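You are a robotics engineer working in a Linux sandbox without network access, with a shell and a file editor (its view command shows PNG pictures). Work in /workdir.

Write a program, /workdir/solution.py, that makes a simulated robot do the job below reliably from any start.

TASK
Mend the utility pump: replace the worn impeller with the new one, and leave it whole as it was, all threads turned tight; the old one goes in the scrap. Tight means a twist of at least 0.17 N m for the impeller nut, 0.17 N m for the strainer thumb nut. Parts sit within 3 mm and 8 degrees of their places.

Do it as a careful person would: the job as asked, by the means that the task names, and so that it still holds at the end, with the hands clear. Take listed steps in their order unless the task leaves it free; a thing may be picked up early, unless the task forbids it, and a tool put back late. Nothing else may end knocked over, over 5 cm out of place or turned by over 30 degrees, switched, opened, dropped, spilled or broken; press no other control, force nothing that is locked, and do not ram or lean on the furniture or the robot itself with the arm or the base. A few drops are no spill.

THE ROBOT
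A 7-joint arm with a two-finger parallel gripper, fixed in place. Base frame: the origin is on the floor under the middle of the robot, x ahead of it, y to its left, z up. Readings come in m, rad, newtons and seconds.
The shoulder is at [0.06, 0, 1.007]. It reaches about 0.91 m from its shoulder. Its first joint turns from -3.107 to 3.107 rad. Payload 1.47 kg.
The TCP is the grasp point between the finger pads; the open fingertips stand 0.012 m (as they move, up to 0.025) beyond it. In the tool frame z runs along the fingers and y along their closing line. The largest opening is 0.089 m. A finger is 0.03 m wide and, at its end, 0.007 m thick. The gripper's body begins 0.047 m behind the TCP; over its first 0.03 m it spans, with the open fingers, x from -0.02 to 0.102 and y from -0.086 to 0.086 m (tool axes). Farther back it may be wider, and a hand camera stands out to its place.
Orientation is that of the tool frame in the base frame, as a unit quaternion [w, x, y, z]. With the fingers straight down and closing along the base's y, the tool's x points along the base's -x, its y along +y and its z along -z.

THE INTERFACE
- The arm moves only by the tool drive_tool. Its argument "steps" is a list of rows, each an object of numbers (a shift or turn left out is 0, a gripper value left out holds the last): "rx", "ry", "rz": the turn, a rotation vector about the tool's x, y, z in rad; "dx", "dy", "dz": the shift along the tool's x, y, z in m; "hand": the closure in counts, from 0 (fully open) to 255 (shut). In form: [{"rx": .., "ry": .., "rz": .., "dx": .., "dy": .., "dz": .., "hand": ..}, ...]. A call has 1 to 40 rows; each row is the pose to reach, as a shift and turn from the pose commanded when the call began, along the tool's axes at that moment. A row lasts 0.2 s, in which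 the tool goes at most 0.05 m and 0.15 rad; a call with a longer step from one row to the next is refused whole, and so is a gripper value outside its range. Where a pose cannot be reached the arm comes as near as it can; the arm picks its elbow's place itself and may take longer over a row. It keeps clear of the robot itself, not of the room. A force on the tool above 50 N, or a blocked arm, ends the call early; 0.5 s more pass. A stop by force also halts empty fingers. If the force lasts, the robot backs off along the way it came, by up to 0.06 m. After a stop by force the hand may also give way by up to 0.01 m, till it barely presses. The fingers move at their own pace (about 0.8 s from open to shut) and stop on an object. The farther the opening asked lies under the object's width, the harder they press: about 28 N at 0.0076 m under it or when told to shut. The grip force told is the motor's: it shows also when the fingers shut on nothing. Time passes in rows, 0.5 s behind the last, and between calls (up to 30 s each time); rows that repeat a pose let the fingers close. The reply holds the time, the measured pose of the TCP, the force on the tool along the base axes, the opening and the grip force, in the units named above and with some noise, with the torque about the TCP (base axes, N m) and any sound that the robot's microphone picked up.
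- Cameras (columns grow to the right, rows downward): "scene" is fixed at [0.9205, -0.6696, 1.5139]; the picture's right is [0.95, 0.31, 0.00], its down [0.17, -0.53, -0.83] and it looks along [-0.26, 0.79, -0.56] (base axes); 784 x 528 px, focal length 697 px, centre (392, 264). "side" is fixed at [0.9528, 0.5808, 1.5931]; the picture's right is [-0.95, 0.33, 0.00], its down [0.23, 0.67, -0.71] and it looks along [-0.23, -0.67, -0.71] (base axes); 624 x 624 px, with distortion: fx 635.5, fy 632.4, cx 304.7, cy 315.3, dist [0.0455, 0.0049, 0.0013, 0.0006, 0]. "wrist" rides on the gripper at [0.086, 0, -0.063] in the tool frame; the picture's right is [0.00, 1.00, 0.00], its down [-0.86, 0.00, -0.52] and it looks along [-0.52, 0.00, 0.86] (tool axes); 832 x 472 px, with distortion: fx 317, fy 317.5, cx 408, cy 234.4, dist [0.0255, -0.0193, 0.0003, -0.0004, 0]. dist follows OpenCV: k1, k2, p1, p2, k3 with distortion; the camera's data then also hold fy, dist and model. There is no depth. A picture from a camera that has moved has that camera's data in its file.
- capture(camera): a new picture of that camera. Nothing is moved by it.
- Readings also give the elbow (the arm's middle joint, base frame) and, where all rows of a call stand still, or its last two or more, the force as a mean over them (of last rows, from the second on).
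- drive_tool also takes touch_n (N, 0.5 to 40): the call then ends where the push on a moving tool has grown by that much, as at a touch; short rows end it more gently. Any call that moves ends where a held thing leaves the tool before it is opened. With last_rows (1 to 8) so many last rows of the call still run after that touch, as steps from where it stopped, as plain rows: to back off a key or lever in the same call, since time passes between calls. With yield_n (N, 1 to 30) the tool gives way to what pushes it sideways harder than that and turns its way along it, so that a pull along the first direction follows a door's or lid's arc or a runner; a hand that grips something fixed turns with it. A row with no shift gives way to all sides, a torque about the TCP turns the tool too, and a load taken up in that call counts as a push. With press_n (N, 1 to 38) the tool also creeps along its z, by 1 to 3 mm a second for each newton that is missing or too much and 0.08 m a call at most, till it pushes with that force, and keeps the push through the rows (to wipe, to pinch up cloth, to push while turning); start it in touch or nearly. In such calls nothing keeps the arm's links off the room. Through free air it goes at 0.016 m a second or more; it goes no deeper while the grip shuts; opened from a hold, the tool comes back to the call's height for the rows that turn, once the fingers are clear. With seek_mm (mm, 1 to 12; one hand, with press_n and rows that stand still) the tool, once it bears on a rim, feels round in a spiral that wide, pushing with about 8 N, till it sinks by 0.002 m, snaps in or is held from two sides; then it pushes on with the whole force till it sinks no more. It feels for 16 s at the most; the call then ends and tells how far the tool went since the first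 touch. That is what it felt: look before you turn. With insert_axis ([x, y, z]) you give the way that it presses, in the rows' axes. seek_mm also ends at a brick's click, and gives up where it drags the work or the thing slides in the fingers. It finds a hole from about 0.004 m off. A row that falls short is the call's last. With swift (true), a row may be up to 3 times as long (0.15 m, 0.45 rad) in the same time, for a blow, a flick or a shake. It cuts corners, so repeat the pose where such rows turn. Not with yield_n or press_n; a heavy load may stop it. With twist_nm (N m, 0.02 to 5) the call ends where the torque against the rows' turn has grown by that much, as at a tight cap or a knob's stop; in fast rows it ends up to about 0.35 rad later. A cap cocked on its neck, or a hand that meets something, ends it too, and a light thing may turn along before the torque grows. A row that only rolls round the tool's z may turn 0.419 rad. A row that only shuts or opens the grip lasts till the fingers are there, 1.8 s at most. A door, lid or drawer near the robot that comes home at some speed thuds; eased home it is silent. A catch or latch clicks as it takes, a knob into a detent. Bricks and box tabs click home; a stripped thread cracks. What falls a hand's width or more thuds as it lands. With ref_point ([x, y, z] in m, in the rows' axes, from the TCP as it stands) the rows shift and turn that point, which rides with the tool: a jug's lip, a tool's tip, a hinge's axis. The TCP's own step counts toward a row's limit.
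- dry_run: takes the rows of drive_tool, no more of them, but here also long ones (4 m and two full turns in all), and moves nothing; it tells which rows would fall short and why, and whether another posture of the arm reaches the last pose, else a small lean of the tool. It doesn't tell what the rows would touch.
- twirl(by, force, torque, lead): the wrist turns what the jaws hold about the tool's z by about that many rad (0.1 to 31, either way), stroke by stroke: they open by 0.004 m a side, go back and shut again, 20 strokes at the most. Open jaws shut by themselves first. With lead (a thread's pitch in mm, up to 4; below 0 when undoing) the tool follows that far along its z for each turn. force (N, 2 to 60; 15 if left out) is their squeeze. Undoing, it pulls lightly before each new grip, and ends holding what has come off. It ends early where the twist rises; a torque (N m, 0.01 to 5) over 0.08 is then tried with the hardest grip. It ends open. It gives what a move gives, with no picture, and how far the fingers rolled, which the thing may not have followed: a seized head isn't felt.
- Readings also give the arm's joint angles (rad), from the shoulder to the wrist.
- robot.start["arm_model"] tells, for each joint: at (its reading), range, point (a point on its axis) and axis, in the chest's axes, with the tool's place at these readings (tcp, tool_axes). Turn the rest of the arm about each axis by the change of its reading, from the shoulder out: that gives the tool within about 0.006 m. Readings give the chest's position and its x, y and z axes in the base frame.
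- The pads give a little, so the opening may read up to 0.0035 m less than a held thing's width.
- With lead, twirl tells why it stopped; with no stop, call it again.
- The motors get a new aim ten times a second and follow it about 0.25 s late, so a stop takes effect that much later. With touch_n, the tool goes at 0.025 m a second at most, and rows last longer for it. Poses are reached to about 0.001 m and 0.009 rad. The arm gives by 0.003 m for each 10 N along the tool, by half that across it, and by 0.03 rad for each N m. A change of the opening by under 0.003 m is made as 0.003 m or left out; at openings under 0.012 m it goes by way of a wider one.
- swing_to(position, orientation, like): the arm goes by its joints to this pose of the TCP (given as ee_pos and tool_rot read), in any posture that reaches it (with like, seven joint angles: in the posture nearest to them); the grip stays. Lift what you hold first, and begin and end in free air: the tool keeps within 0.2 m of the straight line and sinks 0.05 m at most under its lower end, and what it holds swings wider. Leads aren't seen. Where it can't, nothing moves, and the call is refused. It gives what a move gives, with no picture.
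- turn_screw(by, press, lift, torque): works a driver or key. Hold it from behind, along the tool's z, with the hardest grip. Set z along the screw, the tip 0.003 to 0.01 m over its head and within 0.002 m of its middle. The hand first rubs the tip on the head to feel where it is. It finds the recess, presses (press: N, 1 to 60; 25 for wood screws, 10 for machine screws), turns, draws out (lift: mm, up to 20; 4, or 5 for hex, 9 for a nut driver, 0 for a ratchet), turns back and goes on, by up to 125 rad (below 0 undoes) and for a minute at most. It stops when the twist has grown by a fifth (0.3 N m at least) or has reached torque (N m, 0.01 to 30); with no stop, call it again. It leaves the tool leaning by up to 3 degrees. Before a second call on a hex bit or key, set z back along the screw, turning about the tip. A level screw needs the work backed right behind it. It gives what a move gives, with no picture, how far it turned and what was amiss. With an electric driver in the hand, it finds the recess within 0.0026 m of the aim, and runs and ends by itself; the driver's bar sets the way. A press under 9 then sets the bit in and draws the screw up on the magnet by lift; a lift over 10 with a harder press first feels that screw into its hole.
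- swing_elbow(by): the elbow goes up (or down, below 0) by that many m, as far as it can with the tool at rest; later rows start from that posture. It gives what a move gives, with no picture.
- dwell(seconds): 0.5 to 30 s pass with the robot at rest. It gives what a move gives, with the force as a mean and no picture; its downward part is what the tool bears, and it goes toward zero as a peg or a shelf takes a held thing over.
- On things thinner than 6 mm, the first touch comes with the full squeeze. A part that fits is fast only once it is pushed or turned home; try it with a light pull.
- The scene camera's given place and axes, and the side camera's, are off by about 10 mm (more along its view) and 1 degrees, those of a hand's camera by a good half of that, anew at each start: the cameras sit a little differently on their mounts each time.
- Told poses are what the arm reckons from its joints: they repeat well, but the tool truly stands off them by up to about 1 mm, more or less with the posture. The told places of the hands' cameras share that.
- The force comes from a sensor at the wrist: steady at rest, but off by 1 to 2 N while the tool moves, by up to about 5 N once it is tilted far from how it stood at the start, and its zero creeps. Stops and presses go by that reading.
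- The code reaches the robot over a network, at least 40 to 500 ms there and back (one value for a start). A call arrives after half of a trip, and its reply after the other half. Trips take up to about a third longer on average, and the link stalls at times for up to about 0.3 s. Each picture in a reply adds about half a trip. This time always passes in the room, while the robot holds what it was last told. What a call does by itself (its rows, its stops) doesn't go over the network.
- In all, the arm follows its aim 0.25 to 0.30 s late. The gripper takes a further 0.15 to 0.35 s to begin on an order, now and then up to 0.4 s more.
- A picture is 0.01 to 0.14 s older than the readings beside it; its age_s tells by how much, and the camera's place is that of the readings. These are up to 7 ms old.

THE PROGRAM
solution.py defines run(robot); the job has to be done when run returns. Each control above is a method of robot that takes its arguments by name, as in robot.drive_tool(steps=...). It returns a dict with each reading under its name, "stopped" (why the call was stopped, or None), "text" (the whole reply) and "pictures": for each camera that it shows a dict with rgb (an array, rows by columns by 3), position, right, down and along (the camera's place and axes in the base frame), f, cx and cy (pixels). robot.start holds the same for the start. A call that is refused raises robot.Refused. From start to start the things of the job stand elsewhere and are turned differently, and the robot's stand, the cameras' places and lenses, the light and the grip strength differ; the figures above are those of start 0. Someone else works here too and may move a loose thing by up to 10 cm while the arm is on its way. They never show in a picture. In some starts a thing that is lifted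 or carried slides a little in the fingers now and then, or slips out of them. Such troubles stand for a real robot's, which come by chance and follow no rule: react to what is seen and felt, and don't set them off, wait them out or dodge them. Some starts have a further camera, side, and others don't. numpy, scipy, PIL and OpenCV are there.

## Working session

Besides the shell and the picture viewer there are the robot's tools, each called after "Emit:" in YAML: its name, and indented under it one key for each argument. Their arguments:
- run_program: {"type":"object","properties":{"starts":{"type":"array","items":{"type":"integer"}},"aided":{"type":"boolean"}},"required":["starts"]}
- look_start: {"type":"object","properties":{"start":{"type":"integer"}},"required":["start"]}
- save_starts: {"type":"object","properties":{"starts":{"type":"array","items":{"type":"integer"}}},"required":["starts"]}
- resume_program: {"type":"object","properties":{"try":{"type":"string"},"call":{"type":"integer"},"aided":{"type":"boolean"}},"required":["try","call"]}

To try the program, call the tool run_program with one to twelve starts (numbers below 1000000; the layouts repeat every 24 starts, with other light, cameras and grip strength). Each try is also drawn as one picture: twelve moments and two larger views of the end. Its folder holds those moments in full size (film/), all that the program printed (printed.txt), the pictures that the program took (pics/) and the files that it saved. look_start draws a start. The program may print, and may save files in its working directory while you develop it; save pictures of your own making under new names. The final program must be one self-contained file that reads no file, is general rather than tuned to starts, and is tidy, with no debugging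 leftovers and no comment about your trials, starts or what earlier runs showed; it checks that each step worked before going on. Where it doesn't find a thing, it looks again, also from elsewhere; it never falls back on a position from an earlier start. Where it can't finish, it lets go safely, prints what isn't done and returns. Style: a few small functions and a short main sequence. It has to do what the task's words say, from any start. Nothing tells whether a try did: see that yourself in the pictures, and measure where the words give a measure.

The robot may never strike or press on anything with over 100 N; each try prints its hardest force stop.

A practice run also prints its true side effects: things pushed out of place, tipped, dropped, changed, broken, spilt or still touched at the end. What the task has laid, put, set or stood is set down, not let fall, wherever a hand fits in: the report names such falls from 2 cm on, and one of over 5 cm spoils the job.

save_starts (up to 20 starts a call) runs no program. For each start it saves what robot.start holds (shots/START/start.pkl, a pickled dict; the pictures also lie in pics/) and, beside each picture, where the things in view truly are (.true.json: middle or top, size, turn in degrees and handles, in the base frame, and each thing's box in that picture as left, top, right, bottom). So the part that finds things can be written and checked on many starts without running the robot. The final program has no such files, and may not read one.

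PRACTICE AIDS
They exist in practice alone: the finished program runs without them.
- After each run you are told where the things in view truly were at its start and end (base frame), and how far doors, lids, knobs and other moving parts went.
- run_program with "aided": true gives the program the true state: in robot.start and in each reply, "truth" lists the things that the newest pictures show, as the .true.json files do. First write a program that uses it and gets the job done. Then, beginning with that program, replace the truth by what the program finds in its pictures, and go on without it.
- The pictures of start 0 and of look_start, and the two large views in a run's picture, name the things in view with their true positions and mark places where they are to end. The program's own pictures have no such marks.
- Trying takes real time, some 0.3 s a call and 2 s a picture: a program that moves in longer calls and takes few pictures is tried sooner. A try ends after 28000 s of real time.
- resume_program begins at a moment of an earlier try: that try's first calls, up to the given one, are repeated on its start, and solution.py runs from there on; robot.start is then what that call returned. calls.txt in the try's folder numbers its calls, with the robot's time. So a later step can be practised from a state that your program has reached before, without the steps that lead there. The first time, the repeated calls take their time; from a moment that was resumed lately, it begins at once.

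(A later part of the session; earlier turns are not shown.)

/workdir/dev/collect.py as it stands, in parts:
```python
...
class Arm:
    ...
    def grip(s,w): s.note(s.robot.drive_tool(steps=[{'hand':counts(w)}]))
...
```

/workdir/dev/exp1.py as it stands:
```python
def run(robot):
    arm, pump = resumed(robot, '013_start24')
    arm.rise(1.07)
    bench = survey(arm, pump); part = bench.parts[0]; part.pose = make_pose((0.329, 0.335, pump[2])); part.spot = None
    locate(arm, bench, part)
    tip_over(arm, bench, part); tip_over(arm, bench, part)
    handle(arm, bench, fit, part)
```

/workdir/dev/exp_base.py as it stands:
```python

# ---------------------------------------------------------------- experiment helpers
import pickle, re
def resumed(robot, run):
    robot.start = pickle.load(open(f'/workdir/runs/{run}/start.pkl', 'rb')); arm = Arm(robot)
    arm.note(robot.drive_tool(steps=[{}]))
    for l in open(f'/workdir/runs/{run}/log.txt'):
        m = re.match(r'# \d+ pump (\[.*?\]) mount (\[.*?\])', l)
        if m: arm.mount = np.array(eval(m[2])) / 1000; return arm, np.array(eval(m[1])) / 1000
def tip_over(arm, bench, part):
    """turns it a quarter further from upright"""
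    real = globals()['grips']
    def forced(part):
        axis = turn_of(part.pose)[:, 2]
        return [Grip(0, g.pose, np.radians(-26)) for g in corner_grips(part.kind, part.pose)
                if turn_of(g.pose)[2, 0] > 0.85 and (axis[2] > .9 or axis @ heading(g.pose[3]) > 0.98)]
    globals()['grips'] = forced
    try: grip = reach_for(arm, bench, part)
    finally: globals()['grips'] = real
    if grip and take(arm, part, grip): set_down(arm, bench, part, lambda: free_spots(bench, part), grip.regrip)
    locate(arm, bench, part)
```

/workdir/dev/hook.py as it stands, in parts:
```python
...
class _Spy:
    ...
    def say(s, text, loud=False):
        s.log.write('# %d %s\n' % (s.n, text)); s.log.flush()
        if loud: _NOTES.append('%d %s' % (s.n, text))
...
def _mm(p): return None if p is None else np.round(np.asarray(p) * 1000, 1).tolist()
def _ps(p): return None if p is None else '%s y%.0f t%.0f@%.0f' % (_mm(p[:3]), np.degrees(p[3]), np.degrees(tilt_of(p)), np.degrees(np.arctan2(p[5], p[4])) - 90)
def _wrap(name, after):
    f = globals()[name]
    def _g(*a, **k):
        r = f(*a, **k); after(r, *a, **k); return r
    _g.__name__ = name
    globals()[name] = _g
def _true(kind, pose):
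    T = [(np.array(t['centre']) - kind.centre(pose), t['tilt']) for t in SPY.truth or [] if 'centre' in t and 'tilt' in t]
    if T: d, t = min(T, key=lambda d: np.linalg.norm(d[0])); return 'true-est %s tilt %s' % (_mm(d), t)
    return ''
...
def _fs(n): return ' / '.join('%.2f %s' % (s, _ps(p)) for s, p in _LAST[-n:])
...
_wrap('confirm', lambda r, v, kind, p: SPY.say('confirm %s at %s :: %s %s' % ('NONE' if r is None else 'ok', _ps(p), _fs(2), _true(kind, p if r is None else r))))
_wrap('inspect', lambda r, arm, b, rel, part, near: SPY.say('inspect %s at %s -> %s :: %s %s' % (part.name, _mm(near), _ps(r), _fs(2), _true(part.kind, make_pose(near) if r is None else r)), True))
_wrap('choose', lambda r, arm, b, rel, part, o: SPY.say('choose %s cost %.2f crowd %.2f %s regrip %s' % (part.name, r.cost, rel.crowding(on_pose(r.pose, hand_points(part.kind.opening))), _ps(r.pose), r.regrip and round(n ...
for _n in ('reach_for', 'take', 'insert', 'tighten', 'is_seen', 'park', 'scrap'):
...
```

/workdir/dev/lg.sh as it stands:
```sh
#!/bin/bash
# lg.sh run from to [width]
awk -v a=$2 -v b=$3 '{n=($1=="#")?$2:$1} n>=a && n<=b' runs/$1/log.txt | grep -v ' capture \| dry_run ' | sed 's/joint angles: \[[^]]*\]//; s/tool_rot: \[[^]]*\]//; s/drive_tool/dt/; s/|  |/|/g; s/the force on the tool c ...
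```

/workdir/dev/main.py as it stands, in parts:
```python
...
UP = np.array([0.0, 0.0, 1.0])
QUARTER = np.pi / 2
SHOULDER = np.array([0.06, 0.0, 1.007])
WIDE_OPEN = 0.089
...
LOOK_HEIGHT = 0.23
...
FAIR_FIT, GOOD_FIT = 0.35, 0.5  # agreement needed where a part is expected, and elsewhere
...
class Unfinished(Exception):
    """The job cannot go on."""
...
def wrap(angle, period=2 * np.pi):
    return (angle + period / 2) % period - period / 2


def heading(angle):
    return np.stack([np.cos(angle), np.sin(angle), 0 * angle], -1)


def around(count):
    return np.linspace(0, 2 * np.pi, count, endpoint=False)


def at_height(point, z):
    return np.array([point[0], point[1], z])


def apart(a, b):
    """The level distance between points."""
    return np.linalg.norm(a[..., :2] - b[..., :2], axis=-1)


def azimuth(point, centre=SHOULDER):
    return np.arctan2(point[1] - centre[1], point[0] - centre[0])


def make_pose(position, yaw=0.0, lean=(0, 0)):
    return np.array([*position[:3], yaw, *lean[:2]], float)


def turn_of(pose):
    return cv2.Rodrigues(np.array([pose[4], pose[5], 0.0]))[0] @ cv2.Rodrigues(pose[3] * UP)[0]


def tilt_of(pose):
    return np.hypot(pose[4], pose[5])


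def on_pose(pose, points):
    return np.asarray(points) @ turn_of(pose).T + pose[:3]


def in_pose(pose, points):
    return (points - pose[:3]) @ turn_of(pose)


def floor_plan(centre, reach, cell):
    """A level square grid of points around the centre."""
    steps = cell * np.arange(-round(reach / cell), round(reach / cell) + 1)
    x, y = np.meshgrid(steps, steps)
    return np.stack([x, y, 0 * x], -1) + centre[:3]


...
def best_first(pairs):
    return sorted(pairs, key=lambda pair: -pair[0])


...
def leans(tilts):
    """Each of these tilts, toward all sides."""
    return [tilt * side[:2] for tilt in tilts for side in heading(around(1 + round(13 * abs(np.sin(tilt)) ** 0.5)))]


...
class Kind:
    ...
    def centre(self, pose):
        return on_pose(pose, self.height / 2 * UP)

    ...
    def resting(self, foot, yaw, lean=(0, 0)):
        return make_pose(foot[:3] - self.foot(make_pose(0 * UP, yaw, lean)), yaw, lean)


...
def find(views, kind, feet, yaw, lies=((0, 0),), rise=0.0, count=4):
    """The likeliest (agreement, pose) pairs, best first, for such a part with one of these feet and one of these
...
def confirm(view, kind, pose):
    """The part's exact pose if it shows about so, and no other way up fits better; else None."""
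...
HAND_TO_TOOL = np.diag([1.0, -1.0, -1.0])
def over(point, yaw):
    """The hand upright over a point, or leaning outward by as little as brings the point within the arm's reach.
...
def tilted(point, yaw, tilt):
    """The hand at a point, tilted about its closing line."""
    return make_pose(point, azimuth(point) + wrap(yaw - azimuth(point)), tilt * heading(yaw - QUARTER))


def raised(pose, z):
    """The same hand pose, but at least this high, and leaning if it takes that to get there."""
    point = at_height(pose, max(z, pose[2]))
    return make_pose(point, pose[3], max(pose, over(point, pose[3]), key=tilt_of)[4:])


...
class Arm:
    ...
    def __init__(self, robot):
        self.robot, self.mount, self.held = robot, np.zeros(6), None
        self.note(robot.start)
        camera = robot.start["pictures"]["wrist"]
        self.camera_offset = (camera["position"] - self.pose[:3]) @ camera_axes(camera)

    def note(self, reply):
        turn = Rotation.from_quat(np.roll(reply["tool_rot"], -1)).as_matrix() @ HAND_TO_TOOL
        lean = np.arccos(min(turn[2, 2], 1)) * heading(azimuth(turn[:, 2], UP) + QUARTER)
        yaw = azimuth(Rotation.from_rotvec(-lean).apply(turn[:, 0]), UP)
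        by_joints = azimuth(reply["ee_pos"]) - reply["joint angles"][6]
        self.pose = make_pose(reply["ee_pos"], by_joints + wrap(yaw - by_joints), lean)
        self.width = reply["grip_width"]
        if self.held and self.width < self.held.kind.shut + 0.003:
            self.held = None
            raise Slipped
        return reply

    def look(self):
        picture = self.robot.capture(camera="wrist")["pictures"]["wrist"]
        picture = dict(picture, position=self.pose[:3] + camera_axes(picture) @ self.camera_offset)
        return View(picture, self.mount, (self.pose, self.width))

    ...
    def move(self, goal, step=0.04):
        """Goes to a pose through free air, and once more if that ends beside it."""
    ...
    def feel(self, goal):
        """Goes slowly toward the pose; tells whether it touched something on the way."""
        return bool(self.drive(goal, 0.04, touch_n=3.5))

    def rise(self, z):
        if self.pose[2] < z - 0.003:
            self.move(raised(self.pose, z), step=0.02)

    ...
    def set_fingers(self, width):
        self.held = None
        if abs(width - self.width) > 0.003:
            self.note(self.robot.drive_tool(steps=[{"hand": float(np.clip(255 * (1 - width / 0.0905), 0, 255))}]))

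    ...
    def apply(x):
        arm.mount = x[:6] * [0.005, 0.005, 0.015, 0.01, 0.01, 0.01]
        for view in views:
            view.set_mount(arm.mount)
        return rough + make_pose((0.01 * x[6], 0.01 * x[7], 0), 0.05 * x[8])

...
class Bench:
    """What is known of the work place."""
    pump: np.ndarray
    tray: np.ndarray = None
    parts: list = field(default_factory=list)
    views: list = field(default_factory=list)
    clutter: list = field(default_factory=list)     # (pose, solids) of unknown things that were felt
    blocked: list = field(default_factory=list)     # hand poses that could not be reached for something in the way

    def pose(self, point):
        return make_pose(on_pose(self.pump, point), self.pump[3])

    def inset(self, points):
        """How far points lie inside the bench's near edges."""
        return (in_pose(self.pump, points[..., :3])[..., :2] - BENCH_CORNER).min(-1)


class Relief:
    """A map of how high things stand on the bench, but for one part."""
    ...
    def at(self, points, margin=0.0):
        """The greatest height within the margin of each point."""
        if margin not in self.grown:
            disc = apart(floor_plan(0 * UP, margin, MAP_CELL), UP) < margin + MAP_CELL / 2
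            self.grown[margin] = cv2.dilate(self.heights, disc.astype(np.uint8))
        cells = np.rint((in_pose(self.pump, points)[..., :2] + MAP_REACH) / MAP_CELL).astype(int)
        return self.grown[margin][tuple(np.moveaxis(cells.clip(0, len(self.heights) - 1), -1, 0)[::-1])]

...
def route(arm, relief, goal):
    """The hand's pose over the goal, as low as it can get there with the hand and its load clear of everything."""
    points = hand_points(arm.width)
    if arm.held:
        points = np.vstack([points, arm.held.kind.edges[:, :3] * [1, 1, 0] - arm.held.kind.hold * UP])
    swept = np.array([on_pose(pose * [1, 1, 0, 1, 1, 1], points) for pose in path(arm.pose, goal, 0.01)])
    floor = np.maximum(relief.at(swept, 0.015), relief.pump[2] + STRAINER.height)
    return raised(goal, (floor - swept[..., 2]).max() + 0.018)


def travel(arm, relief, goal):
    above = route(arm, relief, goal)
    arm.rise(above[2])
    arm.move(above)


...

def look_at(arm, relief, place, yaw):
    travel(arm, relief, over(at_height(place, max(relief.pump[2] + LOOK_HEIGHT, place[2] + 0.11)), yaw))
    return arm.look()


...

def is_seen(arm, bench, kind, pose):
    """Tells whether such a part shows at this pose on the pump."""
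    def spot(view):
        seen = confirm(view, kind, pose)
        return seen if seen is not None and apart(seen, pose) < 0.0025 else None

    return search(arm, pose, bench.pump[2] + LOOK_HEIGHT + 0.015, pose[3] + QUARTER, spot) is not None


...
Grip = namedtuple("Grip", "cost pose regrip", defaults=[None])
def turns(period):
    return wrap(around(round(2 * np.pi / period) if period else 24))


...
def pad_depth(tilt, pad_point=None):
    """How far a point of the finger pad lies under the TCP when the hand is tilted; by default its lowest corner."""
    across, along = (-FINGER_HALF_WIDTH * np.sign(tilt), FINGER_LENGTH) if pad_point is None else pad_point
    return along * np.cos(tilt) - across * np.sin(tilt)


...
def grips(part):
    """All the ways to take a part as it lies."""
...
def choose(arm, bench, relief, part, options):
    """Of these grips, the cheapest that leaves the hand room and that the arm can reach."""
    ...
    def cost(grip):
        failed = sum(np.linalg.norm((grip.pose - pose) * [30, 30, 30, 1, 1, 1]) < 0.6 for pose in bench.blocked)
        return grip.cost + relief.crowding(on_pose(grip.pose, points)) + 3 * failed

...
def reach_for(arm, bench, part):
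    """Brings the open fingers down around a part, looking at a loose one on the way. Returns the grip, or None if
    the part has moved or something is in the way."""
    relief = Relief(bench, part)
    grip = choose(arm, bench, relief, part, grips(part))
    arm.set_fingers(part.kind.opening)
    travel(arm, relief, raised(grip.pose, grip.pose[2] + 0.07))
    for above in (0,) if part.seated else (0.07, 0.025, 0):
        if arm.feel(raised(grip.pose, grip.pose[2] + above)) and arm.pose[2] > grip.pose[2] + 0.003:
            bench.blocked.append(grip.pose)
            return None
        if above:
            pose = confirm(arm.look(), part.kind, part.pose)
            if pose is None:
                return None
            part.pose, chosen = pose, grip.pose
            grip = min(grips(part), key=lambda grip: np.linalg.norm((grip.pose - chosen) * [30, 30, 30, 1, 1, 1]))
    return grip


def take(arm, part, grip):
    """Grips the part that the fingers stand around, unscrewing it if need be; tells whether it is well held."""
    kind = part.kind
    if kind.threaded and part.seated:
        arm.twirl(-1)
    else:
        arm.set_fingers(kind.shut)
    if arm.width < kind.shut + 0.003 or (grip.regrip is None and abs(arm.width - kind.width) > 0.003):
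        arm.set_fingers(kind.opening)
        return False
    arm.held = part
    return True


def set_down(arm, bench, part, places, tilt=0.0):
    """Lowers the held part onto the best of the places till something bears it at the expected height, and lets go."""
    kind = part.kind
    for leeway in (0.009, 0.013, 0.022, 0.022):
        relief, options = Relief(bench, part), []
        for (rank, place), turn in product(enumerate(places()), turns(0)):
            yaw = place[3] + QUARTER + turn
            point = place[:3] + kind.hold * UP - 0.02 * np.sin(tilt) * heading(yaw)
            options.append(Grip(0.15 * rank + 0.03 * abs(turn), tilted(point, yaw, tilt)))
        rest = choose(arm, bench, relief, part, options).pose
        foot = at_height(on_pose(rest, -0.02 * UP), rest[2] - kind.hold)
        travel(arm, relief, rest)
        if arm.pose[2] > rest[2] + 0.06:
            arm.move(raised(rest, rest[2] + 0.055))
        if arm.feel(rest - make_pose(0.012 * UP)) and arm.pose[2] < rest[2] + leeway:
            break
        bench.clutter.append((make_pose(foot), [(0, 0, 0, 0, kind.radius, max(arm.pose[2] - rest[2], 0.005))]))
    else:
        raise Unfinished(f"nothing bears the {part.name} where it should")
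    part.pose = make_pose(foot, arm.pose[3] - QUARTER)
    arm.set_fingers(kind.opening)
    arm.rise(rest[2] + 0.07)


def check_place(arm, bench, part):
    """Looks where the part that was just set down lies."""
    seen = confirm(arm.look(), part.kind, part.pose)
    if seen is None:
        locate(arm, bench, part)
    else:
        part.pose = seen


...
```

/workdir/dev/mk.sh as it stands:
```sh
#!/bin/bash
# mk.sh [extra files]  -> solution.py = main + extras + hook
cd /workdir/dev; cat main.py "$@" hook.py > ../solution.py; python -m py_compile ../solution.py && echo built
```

View /tmp/a.png

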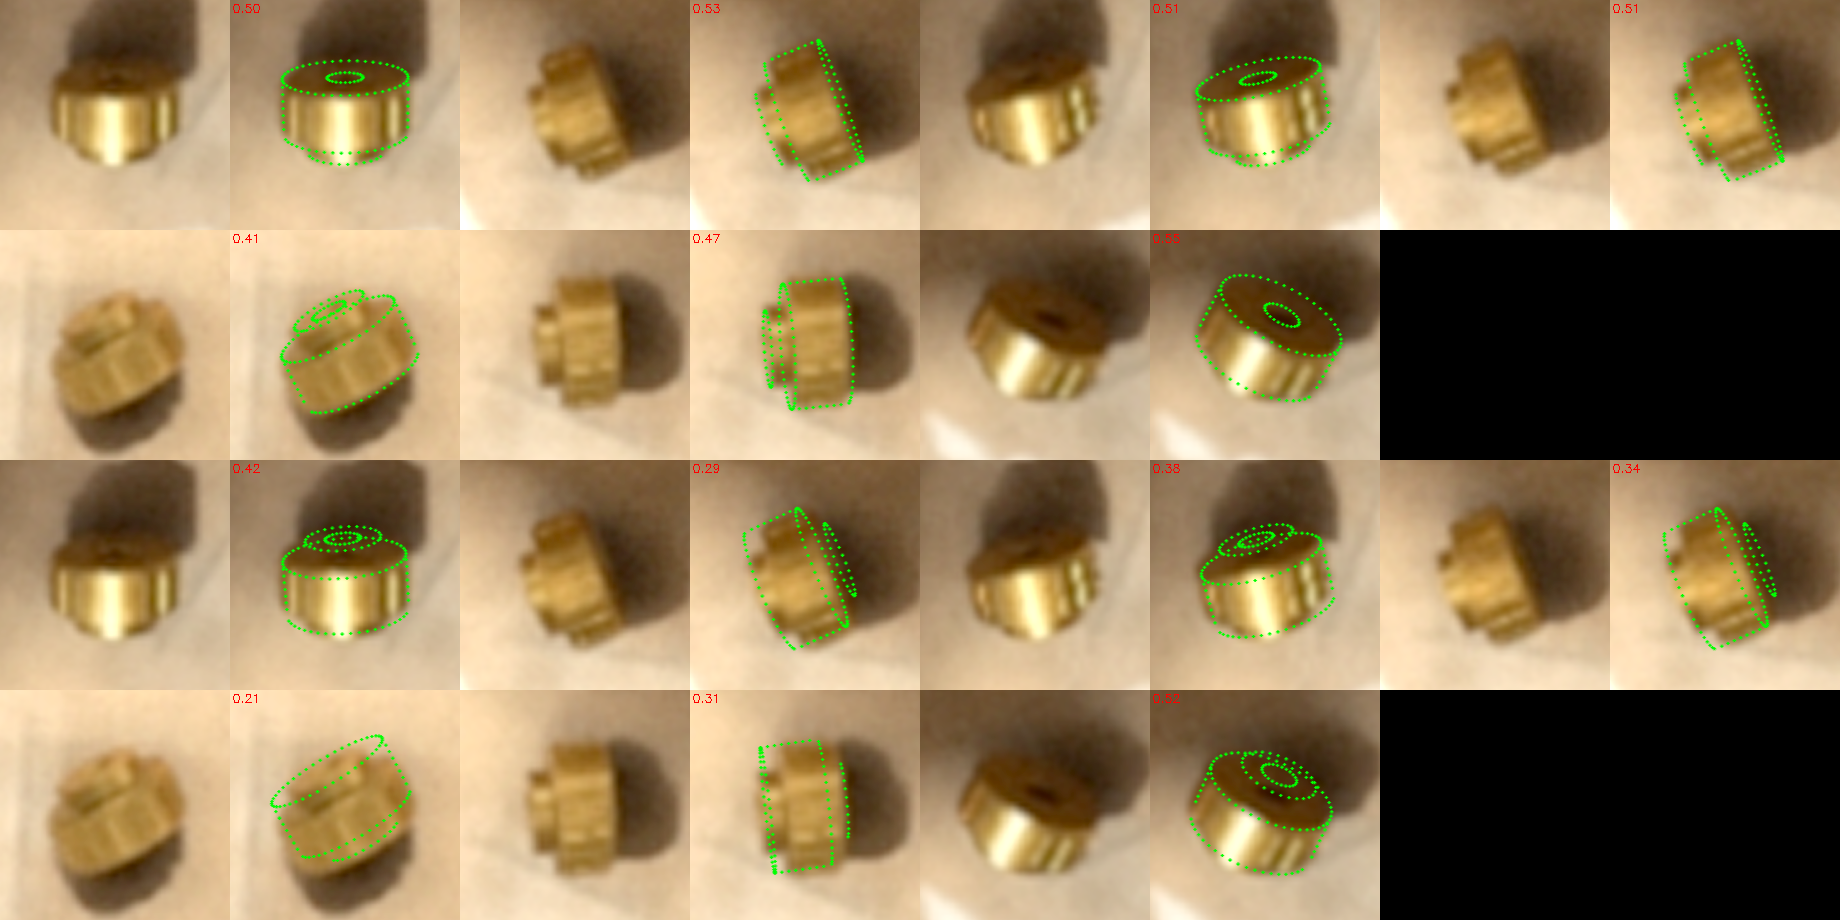

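```bash
cd /workdir/dev && python - <<'EOF'
s=open('main.py').read()
def rep(a,b,new):
    global s
    i=s.index(a); j=s.index(b,i); s=s[:i]+new+s[j:]
def sub(a,b):
    global s
    assert s.count(a)==1,(s.count(a),a); s=s.replace(a,b)
sub('''def floor_plan(''','''def pose_from(position, turn):
    lean = np.arccos(np.clip(turn[2, 2], -1, 1)) * heading(azimuth(turn[:, 2], UP) + QUARTER)
    return make_pose(position, azimuth(Rotation.from_rotvec(-lean).apply(turn[:, 0]), UP), lean)


def relative(frame, pose):
    return pose_from(in_pose(frame, pose[:3]), turn_of(frame).T @ turn_of(pose))


def absolute(frame, pose):
    return pose_from(on_pose(frame, pose[:3]), turn_of(frame) @ turn_of(pose))


def floor_plan(''')
rep('''        turn = Rotation.from_quat(np.roll''','''        self.width = reply''','''        turn = Rotation.from_quat(np.roll(reply["tool_rot"], -1)).as_matrix() @ HAND_TO_TOOL
        self.pose = pose_from(reply["ee_pos"], turn)
        by_joints = azimuth(self.pose) - reply["joint angles"][6]
        self.pose[3] = by_joints + wrap(self.pose[3] - by_joints)
''')
sub('''        self.robot, self.mount, self.held = robot, np.zeros(6), None
''','''        self.robot, self.mount = robot, np.zeros(6)
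        self.held, self.load = None, None       # the part in the fingers, and its pose in the hand's frame
''')
sub('''        points = np.vstack([points, arm.held.kind.edges[:, :3] * [1, 1, 0] - arm.held.kind.hold * UP])
''','''        edges = arm.held.kind.edges[:, :3]
        points = np.vstack([points, on_pose(arm.load, edges), on_pose(arm.load, edges * [1, 1, 0])])
''')
rep('def look_at(','def is_seen(','''def look_at(arm, relief, place, yaw, height=LOOK_HEIGHT):
    travel(arm, relief, over(at_height(place, max(relief.pump[2] + height, place[2] + 0.1)), yaw))
    return arm.look()


def footholds(bench, relief, near, reach, cell):
    """Points around a place on which something may lie."""
    feet = floor_plan(near, reach, cell).reshape(-1, 3)
    feet[:, 2] = relief.at(feet)
    return feet[(bench.inset(feet) > -0.01) & (apart(feet, SHOULDER) < 0.85)]


def unclaimed(bench, part, fits):
    """The fits, best first, but for those that lie on another known part with a rim of the same size."""
    alike = [other.kind.centre(other.pose) for other in bench.parts if other is not part
             and any(abs(radius - part.kind.radius) < 0.002 for *_, radius, _ in other.kind.solids)]
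    return best_first([(score, pose) for score, pose in fits if pose is not None
                       and all(np.linalg.norm(part.kind.centre(pose) - centre) > 0.012 for centre in alike)])


def inspect(arm, bench, relief, part, near):
    """Looks closely at a place from three sides, for the part lying flat or leaning on something: the best fits."""
    kind, yaw = part.kind, part.pose[3]
    views = [look_at(arm, relief, near, azimuth(near, bench.pump) + turn, 0.1) for turn in (-1.4, 0, 1.4)]
    feet = footholds(bench, relief, near, 0.024, 0.0015)
    flat = find(views, kind, feet, yaw, leans(kind.rests), count=6)
    feet = np.vstack([feet * [1, 1, 0] + z * UP for z in near[2] + np.arange(-0.036, 0.04, 0.004)])
    feet = feet[feet[:, 2] > bench.pump[2] - 0.003]
    loose = find(views, kind, feet, yaw, leans(kind.rests + kind.slants), rise=0.004, count=8)
    return unclaimed(bench, part, flat + [(score - 0.05, pose) for score, pose in loose])


def suspects(arm, bench, relief, part):
    """Places where a missing part may lie: what looks like it near where it was, then all round the pump."""
    kind, last = part.kind, part.kind.foot(part.pose)
    places = [on_pose(bench.pump, reach * side) for reach in (0.16, 0.32) for side in heading(around(7))]
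    places = [place for place in places if bench.inset(place) > 0 and 0.25 < apart(place, SHOULDER) < 0.78]
    doubtful = []
    for place in [last, *sorted([*places, on_pose(bench.pump, 0.15 * UP)], key=lambda place: apart(place, last))]:
        view = look_at(arm, relief, place, azimuth(place, bench.pump))
        feet = footholds(bench, relief, place, 0.149, 0.0017)
        fits = unclaimed(bench, part, find([view], kind, feet, part.pose[3], leans(kind.rests), count=12))
        yield from (kind.foot(pose) for score, pose in fits if score > GOOD_FIT + 0.1)
        if place is last:
            yield last
        doubtful += fits
    yield from (kind.foot(pose) for score, pose in best_first(doubtful)[:40] if score > FAIR_FIT)


def hunt(arm, bench, relief, part):
    """Inspects one suspect after another till the part fits well at one; failing that, a fair fit will do."""
    arm.set_fingers(WIDE_OPEN)
    tried, best = [], ((FAIR_FIT + GOOD_FIT) / 2, None)
    for near in suspects(arm, bench, relief, part):
        if all(apart(near, place) > 0.015 for place in tried):
            tried.append(near)
            best = best_first([best, *inspect(arm, bench, relief, part, near)])[0]
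            if best[0] > GOOD_FIT:
                break
    if best[1] is None:
        raise Unfinished(f"the {part.name} is not to be seen")
    return best[1]


def locate(arm, bench, part):
    """Finds a part where it was left, or else wherever it has got to."""
    relief = Relief(bench, part)
    pose = confirm(look_at(arm, relief, part.pose, part.pose[3] + QUARTER), part.kind, part.pose)
    part.pose = hunt(arm, bench, relief, part) if pose is None else pose


''')
sub('''    arm.held = part
    return True
''','''    arm.held, arm.load = part, relative(grip.pose, part.pose)
    return True
''')
rep('def set_down(','def check_place(','''def landing(arm, place, yaw, tilt):
    """The hand's pose at which the held part stands on a place, or the fingertips all but touch it."""
    hand = tilted(place, yaw, tilt)
    hand[:3] += place[:3] - arm.held.kind.foot(absolute(hand, arm.load))
    hand[2] = max(hand[2], place[2] + pad_depth(tilt) + 0.001)
    return hand


def set_down(arm, bench, part, places, tilt=0.0):
    """Lowers the held part onto the best of the places till something bears it at the expected height, and lets go."""
    kind = part.kind
    for leeway in (0.009, 0.013, 0.022, 0.022):
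        relief = Relief(bench, part)
        rest = choose(arm, bench, relief, part, [
            Grip(0.15 * rank + 0.03 * abs(turn), landing(arm, place, place[3] + QUARTER + turn, tilt))
            for (rank, place), turn in product(enumerate(places()), turns(0))]).pose
        lying = absolute(rest, arm.load)
        foot = at_height(kind.foot(lying), relief.at(kind.foot(lying)))
        travel(arm, relief, rest)
        if arm.pose[2] > rest[2] + 0.06:
            arm.move(raised(rest, rest[2] + 0.055))
        if arm.feel(rest - make_pose(0.012 * UP)) and arm.pose[2] < rest[2] + leeway:
            break
        bench.clutter.append((make_pose(foot), [(0, 0, 0, 0, kind.radius, max(arm.pose[2] - rest[2], 0.005))]))
    else:
        raise Unfinished(f"nothing bears the {part.name} where it should")
    settled = min(kind.rests, key=lambda rest: abs(rest - tilt_of(lying)))
    part.pose = kind.resting(foot, lying[3], settled * heading(azimuth(lying[4:], UP)))
    arm.set_fingers(kind.opening)
    arm.rise(rest[2] + 0.07)


''')
open('main.py','w').write(s)
h=open('hook.py').read()
a=h.index("_wrap('inspect'"); b=h.index("_wrap('choose'")
h=h[:a]+'''_wrap('inspect', lambda r, arm, b, rel, part, near: SPY.say('inspect %s %.2f at %s -> %s :: %s %s' % (part.name, r[0][0] if r else 0, _mm(near), _ps(r[0][1]) if r else None, _fs(2), _true(part.kind, r[0][1] if r else make_pose(near))), True))
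'''+h[b:]
open('hook.py','w').write(h)
EOF
./mk.sh exp_base.py exp1.py; python t_plan.py | head; grep -n "lying\[3\]" main.py
```

```text
built
0 pick right thumb nut crowd 5.87 None reach 0.643
0 pick strainer foot crowd 5.82 None reach 0.620
0 pick filter sleeve crowd 7.04 None reach 0.620
0 pick suction plate crowd 7.04 None reach 0.620
0 pick impeller nut crowd 6.86 None reach 0.620
0 pick worn crowd 7.17 None reach 0.620
114.85345697402954
1059:    part.pose = kind.resting(foot, lying[3], settled * heading(azimuth(lying[4:], UP)))
```

```bash
cd /workdir/dev && python - <<'EOF'
s=open('main.py').read()
a='''        relief = Relief(bench, part)
        rest = choose(arm, bench, relief, part, [
            Grip(0.15 * rank + 0.03 * abs(turn), landing(arm, place, place[3] + QUARTER + turn, tilt))
            for (rank, place), turn in product(enumerate(places()), turns(0))]).pose
'''
b='''        options = [Grip(0.15 * rank + 0.03 * abs(turn), landing(arm, place, place[3] + QUARTER + turn, tilt))
                   for (rank, place), turn in product(enumerate(places()), turns(0))]
        relief = Relief(bench, part)
        rest = choose(arm, bench, relief, part, options).pose
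'''
assert a in s; open('main.py','w').write(s.replace(a,b))
EOF
./mk.sh exp_base.py exp1.py
```

```text
built
```

Emit:
resume_program:
  try: "013_start24"
  call: 49
  aided: true

```text
start 24: the program ran to its end; ended at 566 s after 90 calls; force stops 0; side effects: none; picture: runs/016_start24/film.png
truly, at the start (base frame, m): new impeller middle [0.567, 0.088, 0.753], turned 137.0 degrees; suction plate middle [0.629, 0.247, 0.881], turned -45.0 degrees; strainer foot middle [0.629, 0.247, 0.897], turned -45.0 degrees; strainer thumb nut middle [0.59, 0.287, 0.912], turned -45.0 degrees; strainer thumb nut middle [0.669, 0.208, 0.912], turned -45.0 degrees; scrap top [0.759, 0.129, 0.744], turned 149.0 degrees
truly, at the end (base frame, m): new impeller middle [0.567, 0.088, 0.753], turned 137.0 degrees; suction plate middle [0.629, 0.247, 0.881], turned -45.0 degrees; strainer foot middle [0.629, 0.247, 0.897], turned -45.0 degrees; strainer thumb nut middle [0.59, 0.287, 0.912], turned -81.0 degrees; strainer thumb nut middle [0.669, 0.208, 0.912], turned -45.0 degrees; scrap top [0.759, 0.129, 0.744], turned 149.0 degrees; scrap tray middle [0.759, 0.129, 0.752], turned 149.0 degrees
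21 inspect new impeller 0.72; 25 choose left thumb nut; 44 choose left thumb nut; 46 reach_for FALSE left thumb nut; 52 choose left thumb nut
real 387 s, cpu 12 s
```

```bash
cd /workdir; dev/lg.sh 016_start24 22 140 250 | sed 's/left thumb nut/L/; s/| force: \[[^]]*\] | //'
```

```text
22 dt [L] move<rise<travel<look_at  :: t: 313.7 | [0.5661, 0.0866, 0.9703]  width: 0.0872 | force: 0.1 | 
23 dt [L] move<travel<look_at<locate  :: t: 317.7 | [0.3291, 0.3354, 0.969]  width: 0.0872 | force: 0.1 | 
# 24 confirm ok at [329.0, 335.0, 740.1] y0 t0@-90 :: 0.67 [328.2, 335.3, 740.1] y0 t0@-90 / 0.53 [328.3, 334.8, 754.1] y0 t180@-90 true-est [0.8, 0.7, -0.1] tilt 0
# 25 choose L cost 0.00 crowd 0.00 [328.2, 322.9, 766.6] y90 t60@-90 regrip -26
26 dt [L] set_fingers<reach_for<tip_over  :: t: 319.7 | [0.3291, 0.3351, 0.9689]  width: 0.0392 | force: 0.1 | 
27 dt [L] move<travel<reach_for<tip_over  :: t: 322.3 | [0.3284, 0.3231, 0.8363]  width: 0.0392 | force: 0.1 | 
28 dt [L] feel<reach_for<tip_over  :: t: 323.1 | [0.3283, 0.3231, 0.8364]  width: 0.0392 | force: 0.0 | 
# 29 confirm ok at [328.2, 335.3, 740.1] y0 t0@-90 :: 0.57 [328.8, 334.6, 740.1] y0 t0@-90 / 0.52 [328.8, 334.9, 754.1] y0 t180@-90 true-est [0.2, 1.4, -0.1] tilt 0
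30 dt [L] feel<reach_for<tip_over  :: t: 325.7 | [0.3289, 0.3217, 0.7922]  width: 0.0388 | force: 0.0 | 
# 31 confirm ok at [328.8, 334.6, 740.1] y0 t0@-90 :: 0.67 [328.6, 334.6, 740.1] y0 t0@-90 / 0.50 [328.9, 335.4, 754.1] y0 t180@-90 true-est [0.4, 1.4, -0.1] tilt 0
32 dt [L] feel<reach_for<tip_over  :: t: 327.6 | [0.3283, 0.322, 0.7666]  width: 0.0392 | force: 0.0 | 
33 dt [L] set_fingers<take<tip_over  :: t: 328.8 | [0.3283, 0.322, 0.7666]  width: 0.0236 | force: 28.0 | 
# 34 choose L cost 0.02 crowd 0.00 [514.0, 349.6, 770.1] y75 t26@75 regrip None
35 dt [L] move<rise<travel<set_down  :: t: 330.6 | [0.3275, 0.3226, 0.8408]  width: 0.0236 | force: 28.1 | 
36 dt [L] move<travel<set_down<tip_over  :: t: 334.0 | [0.5142, 0.3504, 0.8405]  width: 0.0236 | force: 28.0 | 
37 dt [L] move<set_down<tip_over  :: t: 334.8 | [0.5144, 0.3496, 0.8258]  width: 0.0236 | force: 28.3 | 
38 dt [L] feel<set_down<tip_over  :: t: 337.9 | [0.5134, 0.3486, 0.7693]  width: 0.0236 | force: 27.7 | stopped in row 2: touch
39 dt [L] set_fingers<set_down<tip_over  :: t: 339.1 | [0.5144, 0.3488, 0.7691]  width: 0.0396 | force: 0.1 | 
40 dt [L] move<rise<set_down<tip_over  :: t: 340.5 | [0.5133, 0.3489, 0.8406]  width: 0.0396 | force: 0.0 | 
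41 dt [L] move<rise<travel<look_at  :: t: 342.8 | [0.5131, 0.3499, 0.9697]  width: 0.0396 | force: 0.1 | 
42 dt [L] move<travel<look_at<locate  :: t: 344.1 | [0.5072, 0.3248, 0.97]  width: 0.0396 | force: 0.0 | 
# 43 confirm ok at [507.4, 324.9, 751.6] y-15 t90@75 :: 0.52 [506.9, 324.3, 751.6] y-15 t91@75 / 0.45 [509.2, 332.9, 754.1] y-15 t180@-90 true-est [0.4, 0.9, -0.5] tilt 90
# 44 choose L cost 0.00 crowd 8.56 [505.8, 320.3, 766.4] y75 t60@-105 regrip -26
45 dt [L] move<travel<reach_for<tip_over  :: t: 347.0 | [0.5066, 0.3202, 0.9157]  width: 0.0396 | force: 0.0 | 
46 dt [L] feel<reach_for<tip_over  :: t: 349.1 | [0.5054, 0.3199, 0.887]  width: 0.0396 | force: 0.0 | stopped in row 1: touch
# 46 reach_for FALSE L
47 dt [L] move<rise<travel<look_at  :: t: 350.7 | [0.5053, 0.3207, 0.9698]  width: 0.0396 | force: 0.0 | 
48 dt [L] move<travel<look_at<locate  :: t: 353.1 | [0.5081, 0.3236, 0.9706]  width: 0.0396 | force: 0.0 | 
# 49 confirm ok at [506.9, 324.3, 751.6] y-15 t91@75 :: 0.52 [506.1, 323.9, 751.6] y-15 t92@75 / 0.41 [508.4, 333.5, 739.9] y-15 t0@-90 true-est [1.1, 1.4, -0.4] tilt 90
50 dt [L] move<travel<look_at<locate  :: t: 354.2 | [0.5052, 0.3247, 0.9706]  width: 0.0396 | force: 0.1 | 
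# 51 confirm ok at [506.1, 323.9, 751.6] y-15 t92@75 :: 0.49 [506.7, 324.1, 751.6] y-15 t92@75 / 0.41 [509.1, 332.6, 753.7] y-15 t180@-90 true-est [0.5, 1.2, -0.3] tilt 90
# 52 choose L cost 1.31 crowd 0.00 [512.6, 346.2, 768.8] y75 t16@75 regrip 60
53 dt [L] move<travel<reach_for  :: t: 355.9 | [0.5127, 0.3457, 0.8927]  width: 0.0396 | force: 0.1 | 
54 dt [L] feel<reach_for  :: t: 358.6 | [0.5125, 0.3462, 0.8384]  width: 0.0396 | force: 0.0 | 
# 55 confirm ok at [506.7, 324.1, 751.6] y-15 t92@75 :: 0.67 [507.6, 324.6, 751.6] y-15 t90@76 / 0.47 [508.0, 326.9, 753.6] y-15 t180@-90 true-est [-0.3, 0.6, -0.6] tilt 90
56 dt [L] feel<reach_for  :: t: 361.2 | [0.5134, 0.3476, 0.7936]  width: 0.0396 | force: 0.0 | 
# 57 confirm ok at [507.6, 324.6, 751.6] y-15 t90@76 :: 0.63 [507.2, 325.4, 751.6] y-15 t88@74 / 0.45 [509.6, 331.0, 754.1] y-15 t180@-90 true-est [-0.1, -0.1, -0.8] tilt 90
58 dt [L] feel<reach_for  :: t: 363.1 | [0.5137, 0.3476, 0.7698]  width: 0.0396 | force: 0.1 | 
59 dt [L] set_fingers<take  :: t: 364.4 | [0.5137, 0.3477, 0.7699]  width: 0.022 | force: 26.9 | 
# 60 choose L cost 0.00 crowd 0.00 [500.0, 322.4, 769.2] y45 t60@-135 regrip None
61 dt [L] move<rise<travel<set_down  :: t: 366.2 | [0.5135, 0.3476, 0.8411]  width: 0.022 | force: 28.3 | 
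62 dt [L] move<travel<set_down  :: t: 369.6 | [0.5003, 0.3223, 0.8433]  width: 0.022 | force: 28.1 | 
63 dt [L] move<set_down  :: t: 370.4 | [0.4995, 0.3218, 0.8228]  width: 0.022 | force: 28.8 | 
64 dt [L] feel<set_down  :: t: 373.5 | [0.5004, 0.3231, 0.7691]  width: 0.022 | force: 28.2 | stopped in row 2: touch
65 dt [L] set_fingers<set_down  :: t: 374.7 | [0.5004, 0.3231, 0.7691]  width: 0.0392 | force: 0.1 | 
66 dt [L] move<rise<set_down  :: t: 376.1 | [0.4998, 0.3221, 0.8391]  width: 0.0392 | force: 0.1 | 
67 dt [L] move<rise<travel<look_at  :: t: 378.2 | [0.5, 0.3219, 0.9699]  width: 0.0392 | force: 0.1 | 
68 dt [L] move<travel<look_at<locate  :: t: 381.4 | [0.5103, 0.332, 0.9704]  width: 0.0392 | force: 0.1 | 
# 69 confirm ok at [509.2, 331.6, 740.1] y-44 t0@90 :: 0.78 [509.0, 331.3, 740.1] y-44 t0@-90 / 0.61 [508.7, 330.9, 754.1] y-44 t180@-90 true-est [1.0, 0.7, -0.1] tilt 0
# 70 choose L cost 0.02 crowd 0.00 [509.0, 331.3, 766.1] y16 t0@-90 regrip None
71 dt [L] move<travel<reach_for  :: t: 383.4 | [0.5078, 0.3306, 0.894]  width: 0.0392 | force: 0.0 | 
72 dt [L] feel<reach_for  :: t: 386.3 | [0.5088, 0.3314, 0.836]  width: 0.0392 | force: 0.0 | 
# 73 confirm ok at [509.0, 331.3, 740.1] y-44 t0@-90 :: 0.77 [509.5, 330.8, 740.1] y-44 t0@-90 / 0.52 [508.5, 330.4, 754.1] y-44 t180@-90 true-est [0.5, 1.2, -0.1] tilt 0
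74 dt [L] feel<reach_for  :: t: 389.0 | [0.5101, 0.3309, 0.7903]  width: 0.0392 | force: 0.1 | 
# 75 confirm ok at [509.5, 330.8, 740.1] y-44 t0@-90 :: 0.73 [509.4, 331.2, 740.1] y-44 t0@-90 / 0.65 [498.0, 327.4, 751.6] y-44 t76@18 true-est [0.6, 0.8, -0.1] tilt 0
76 dt [L] feel<reach_for  :: t: 390.8 | [0.509, 0.3304, 0.7669]  width: 0.0392 | force: 0.1 | 
77 dt [L] set_fingers<take  :: t: 392.0 | [0.5091, 0.3302, 0.7669]  width: 0.0236 | force: 28.1 | 
78 dt [L] move<rise<travel<insert  :: t: 394.9 | [0.5091, 0.331, 0.9779]  width: 0.0236 | force: 28.2 | 
79 dt [L] move<travel<insert<fit  :: t: 396.2 | [0.5897, 0.2877, 0.9786]  width: 0.0236 | force: 27.5 | 
# 80 held [0.1, -0.0, -0.7, 0.0, -3.4, 3.3] agr 0.73 true-est [0.2, 0.3, 0.1] tilt 0
81 dt [L] move<insert<fit  :: t: 397.3 | [0.5903, 0.2855, 0.9788]  width: 0.0236 | force: 27.2 | 
82 dt [L] feel<insert<fit  :: t: 399.8 | [0.5895, 0.2862, 0.9379]  width: 0.0236 | force: 27.9 | stopped in row 2: touch
83 dt [L] set_fingers<fit  :: t: 401.0 | [0.5895, 0.2862, 0.9378]  width: 0.0396 | force: 0.0 | 
84 dt [L] move<tighten<fit  :: t: 401.8 | [0.5895, 0.2862, 0.9379]  width: 0.0396 | force: 0.0 | 
85 twirl [L] twirl<tighten<fit {'by': 31, 'lead': 1.0, 'force': 30, 'torque': 0.25} :: t: 466.6 | [0.5895, 0.2857, 0.9354]  width: 0.0364 | force: 0.1 | fingers rolled: 18.675 | strokes: 7
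86 twirl [L] twirl<tighten<fit {'by': 31, 'lead': 1.0, 'force': 30, 'torque': 0.25} :: t: 528.2 | [0.5893, 0.2854, 0.9327]  width: 0.0356 | force: 0.1 | fingers rolled: 15.882 | strokes: 6
87 twirl [L] twirl<tighten<fit {'by': 31, 'lead': 1.0, 'force': 30, 'torque': 0.25} :: t: 563.4 | [0.5895, 0.2859, 0.9323]  width: 0.0344 | force: 0.0 | fingers rolled: 3.857 | strokes: 4 | stopped: the twis
88 dt [L] move<rise<search<is_seen  :: t: 564.5 | [0.5894, 0.286, 0.9847]  width: 0.0344 | force: 0.1 | 
89 dt [L] move<search<is_seen<fit  :: t: 565.7 | [0.5902, 0.286, 0.9848]  width: 0.0344 | force: 0.1 | 
# 90 confirm ok at [589.8, 286.3, 905.1] y-45 t0@-90 :: 0.65 [589.4, 286.1, 905.1] y-45 t0@-90 / 0.54 [588.8, 285.0, 919.1] y-45 t180@-90 true-est [0.6, 0.9, -0.1] tilt 0
```

```bash
cd /workdir/dev && python - <<'EOF'
s=open('main.py').read()
i=s.index("    for above in (0,) if part.seated"); j=s.index("def take(")
s=s[:i]+'''    for above in (0,) if part.seated else (0.07, 0.025, 0):
        touched = arm.feel(raised(grip.pose, grip.pose[2] + above))
        pose = confirm(arm.look(), part.kind, part.pose) if above else part.pose
        if pose is None or (touched and arm.pose[2] > grip.pose[2] + 0.003):
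            bench.blocked.append(grip.pose)
            return None
        part.pose, chosen = pose, grip.pose
        grip = min(grips(part), key=lambda grip: distance(grip.pose, chosen))
    return grip


'''+s[j:]
s=s.replace("sum(np.linalg.norm((grip.pose - pose) * [30, 30, 30, 1, 1, 1]) < 0.6 for pose in bench.blocked)","sum(distance(grip.pose, pose) < 0.6 for pose in bench.blocked)")
s=s.replace('''def floor_plan(''','''def distance(a, b):
    """How unlike two poses are; a centimetre counts as much as 0.3 rad."""
    return np.linalg.norm((a - b) * [30, 30, 30, 1, 1, 1])


def floor_plan(''',1)
s=s.replace("# hand poses that could not be reached for something in the way","# grips that the hand could not get to")
open('main.py','w').write(s)
EOF
./mk.sh; cp main.py main_v2.py
```

```text
built
```

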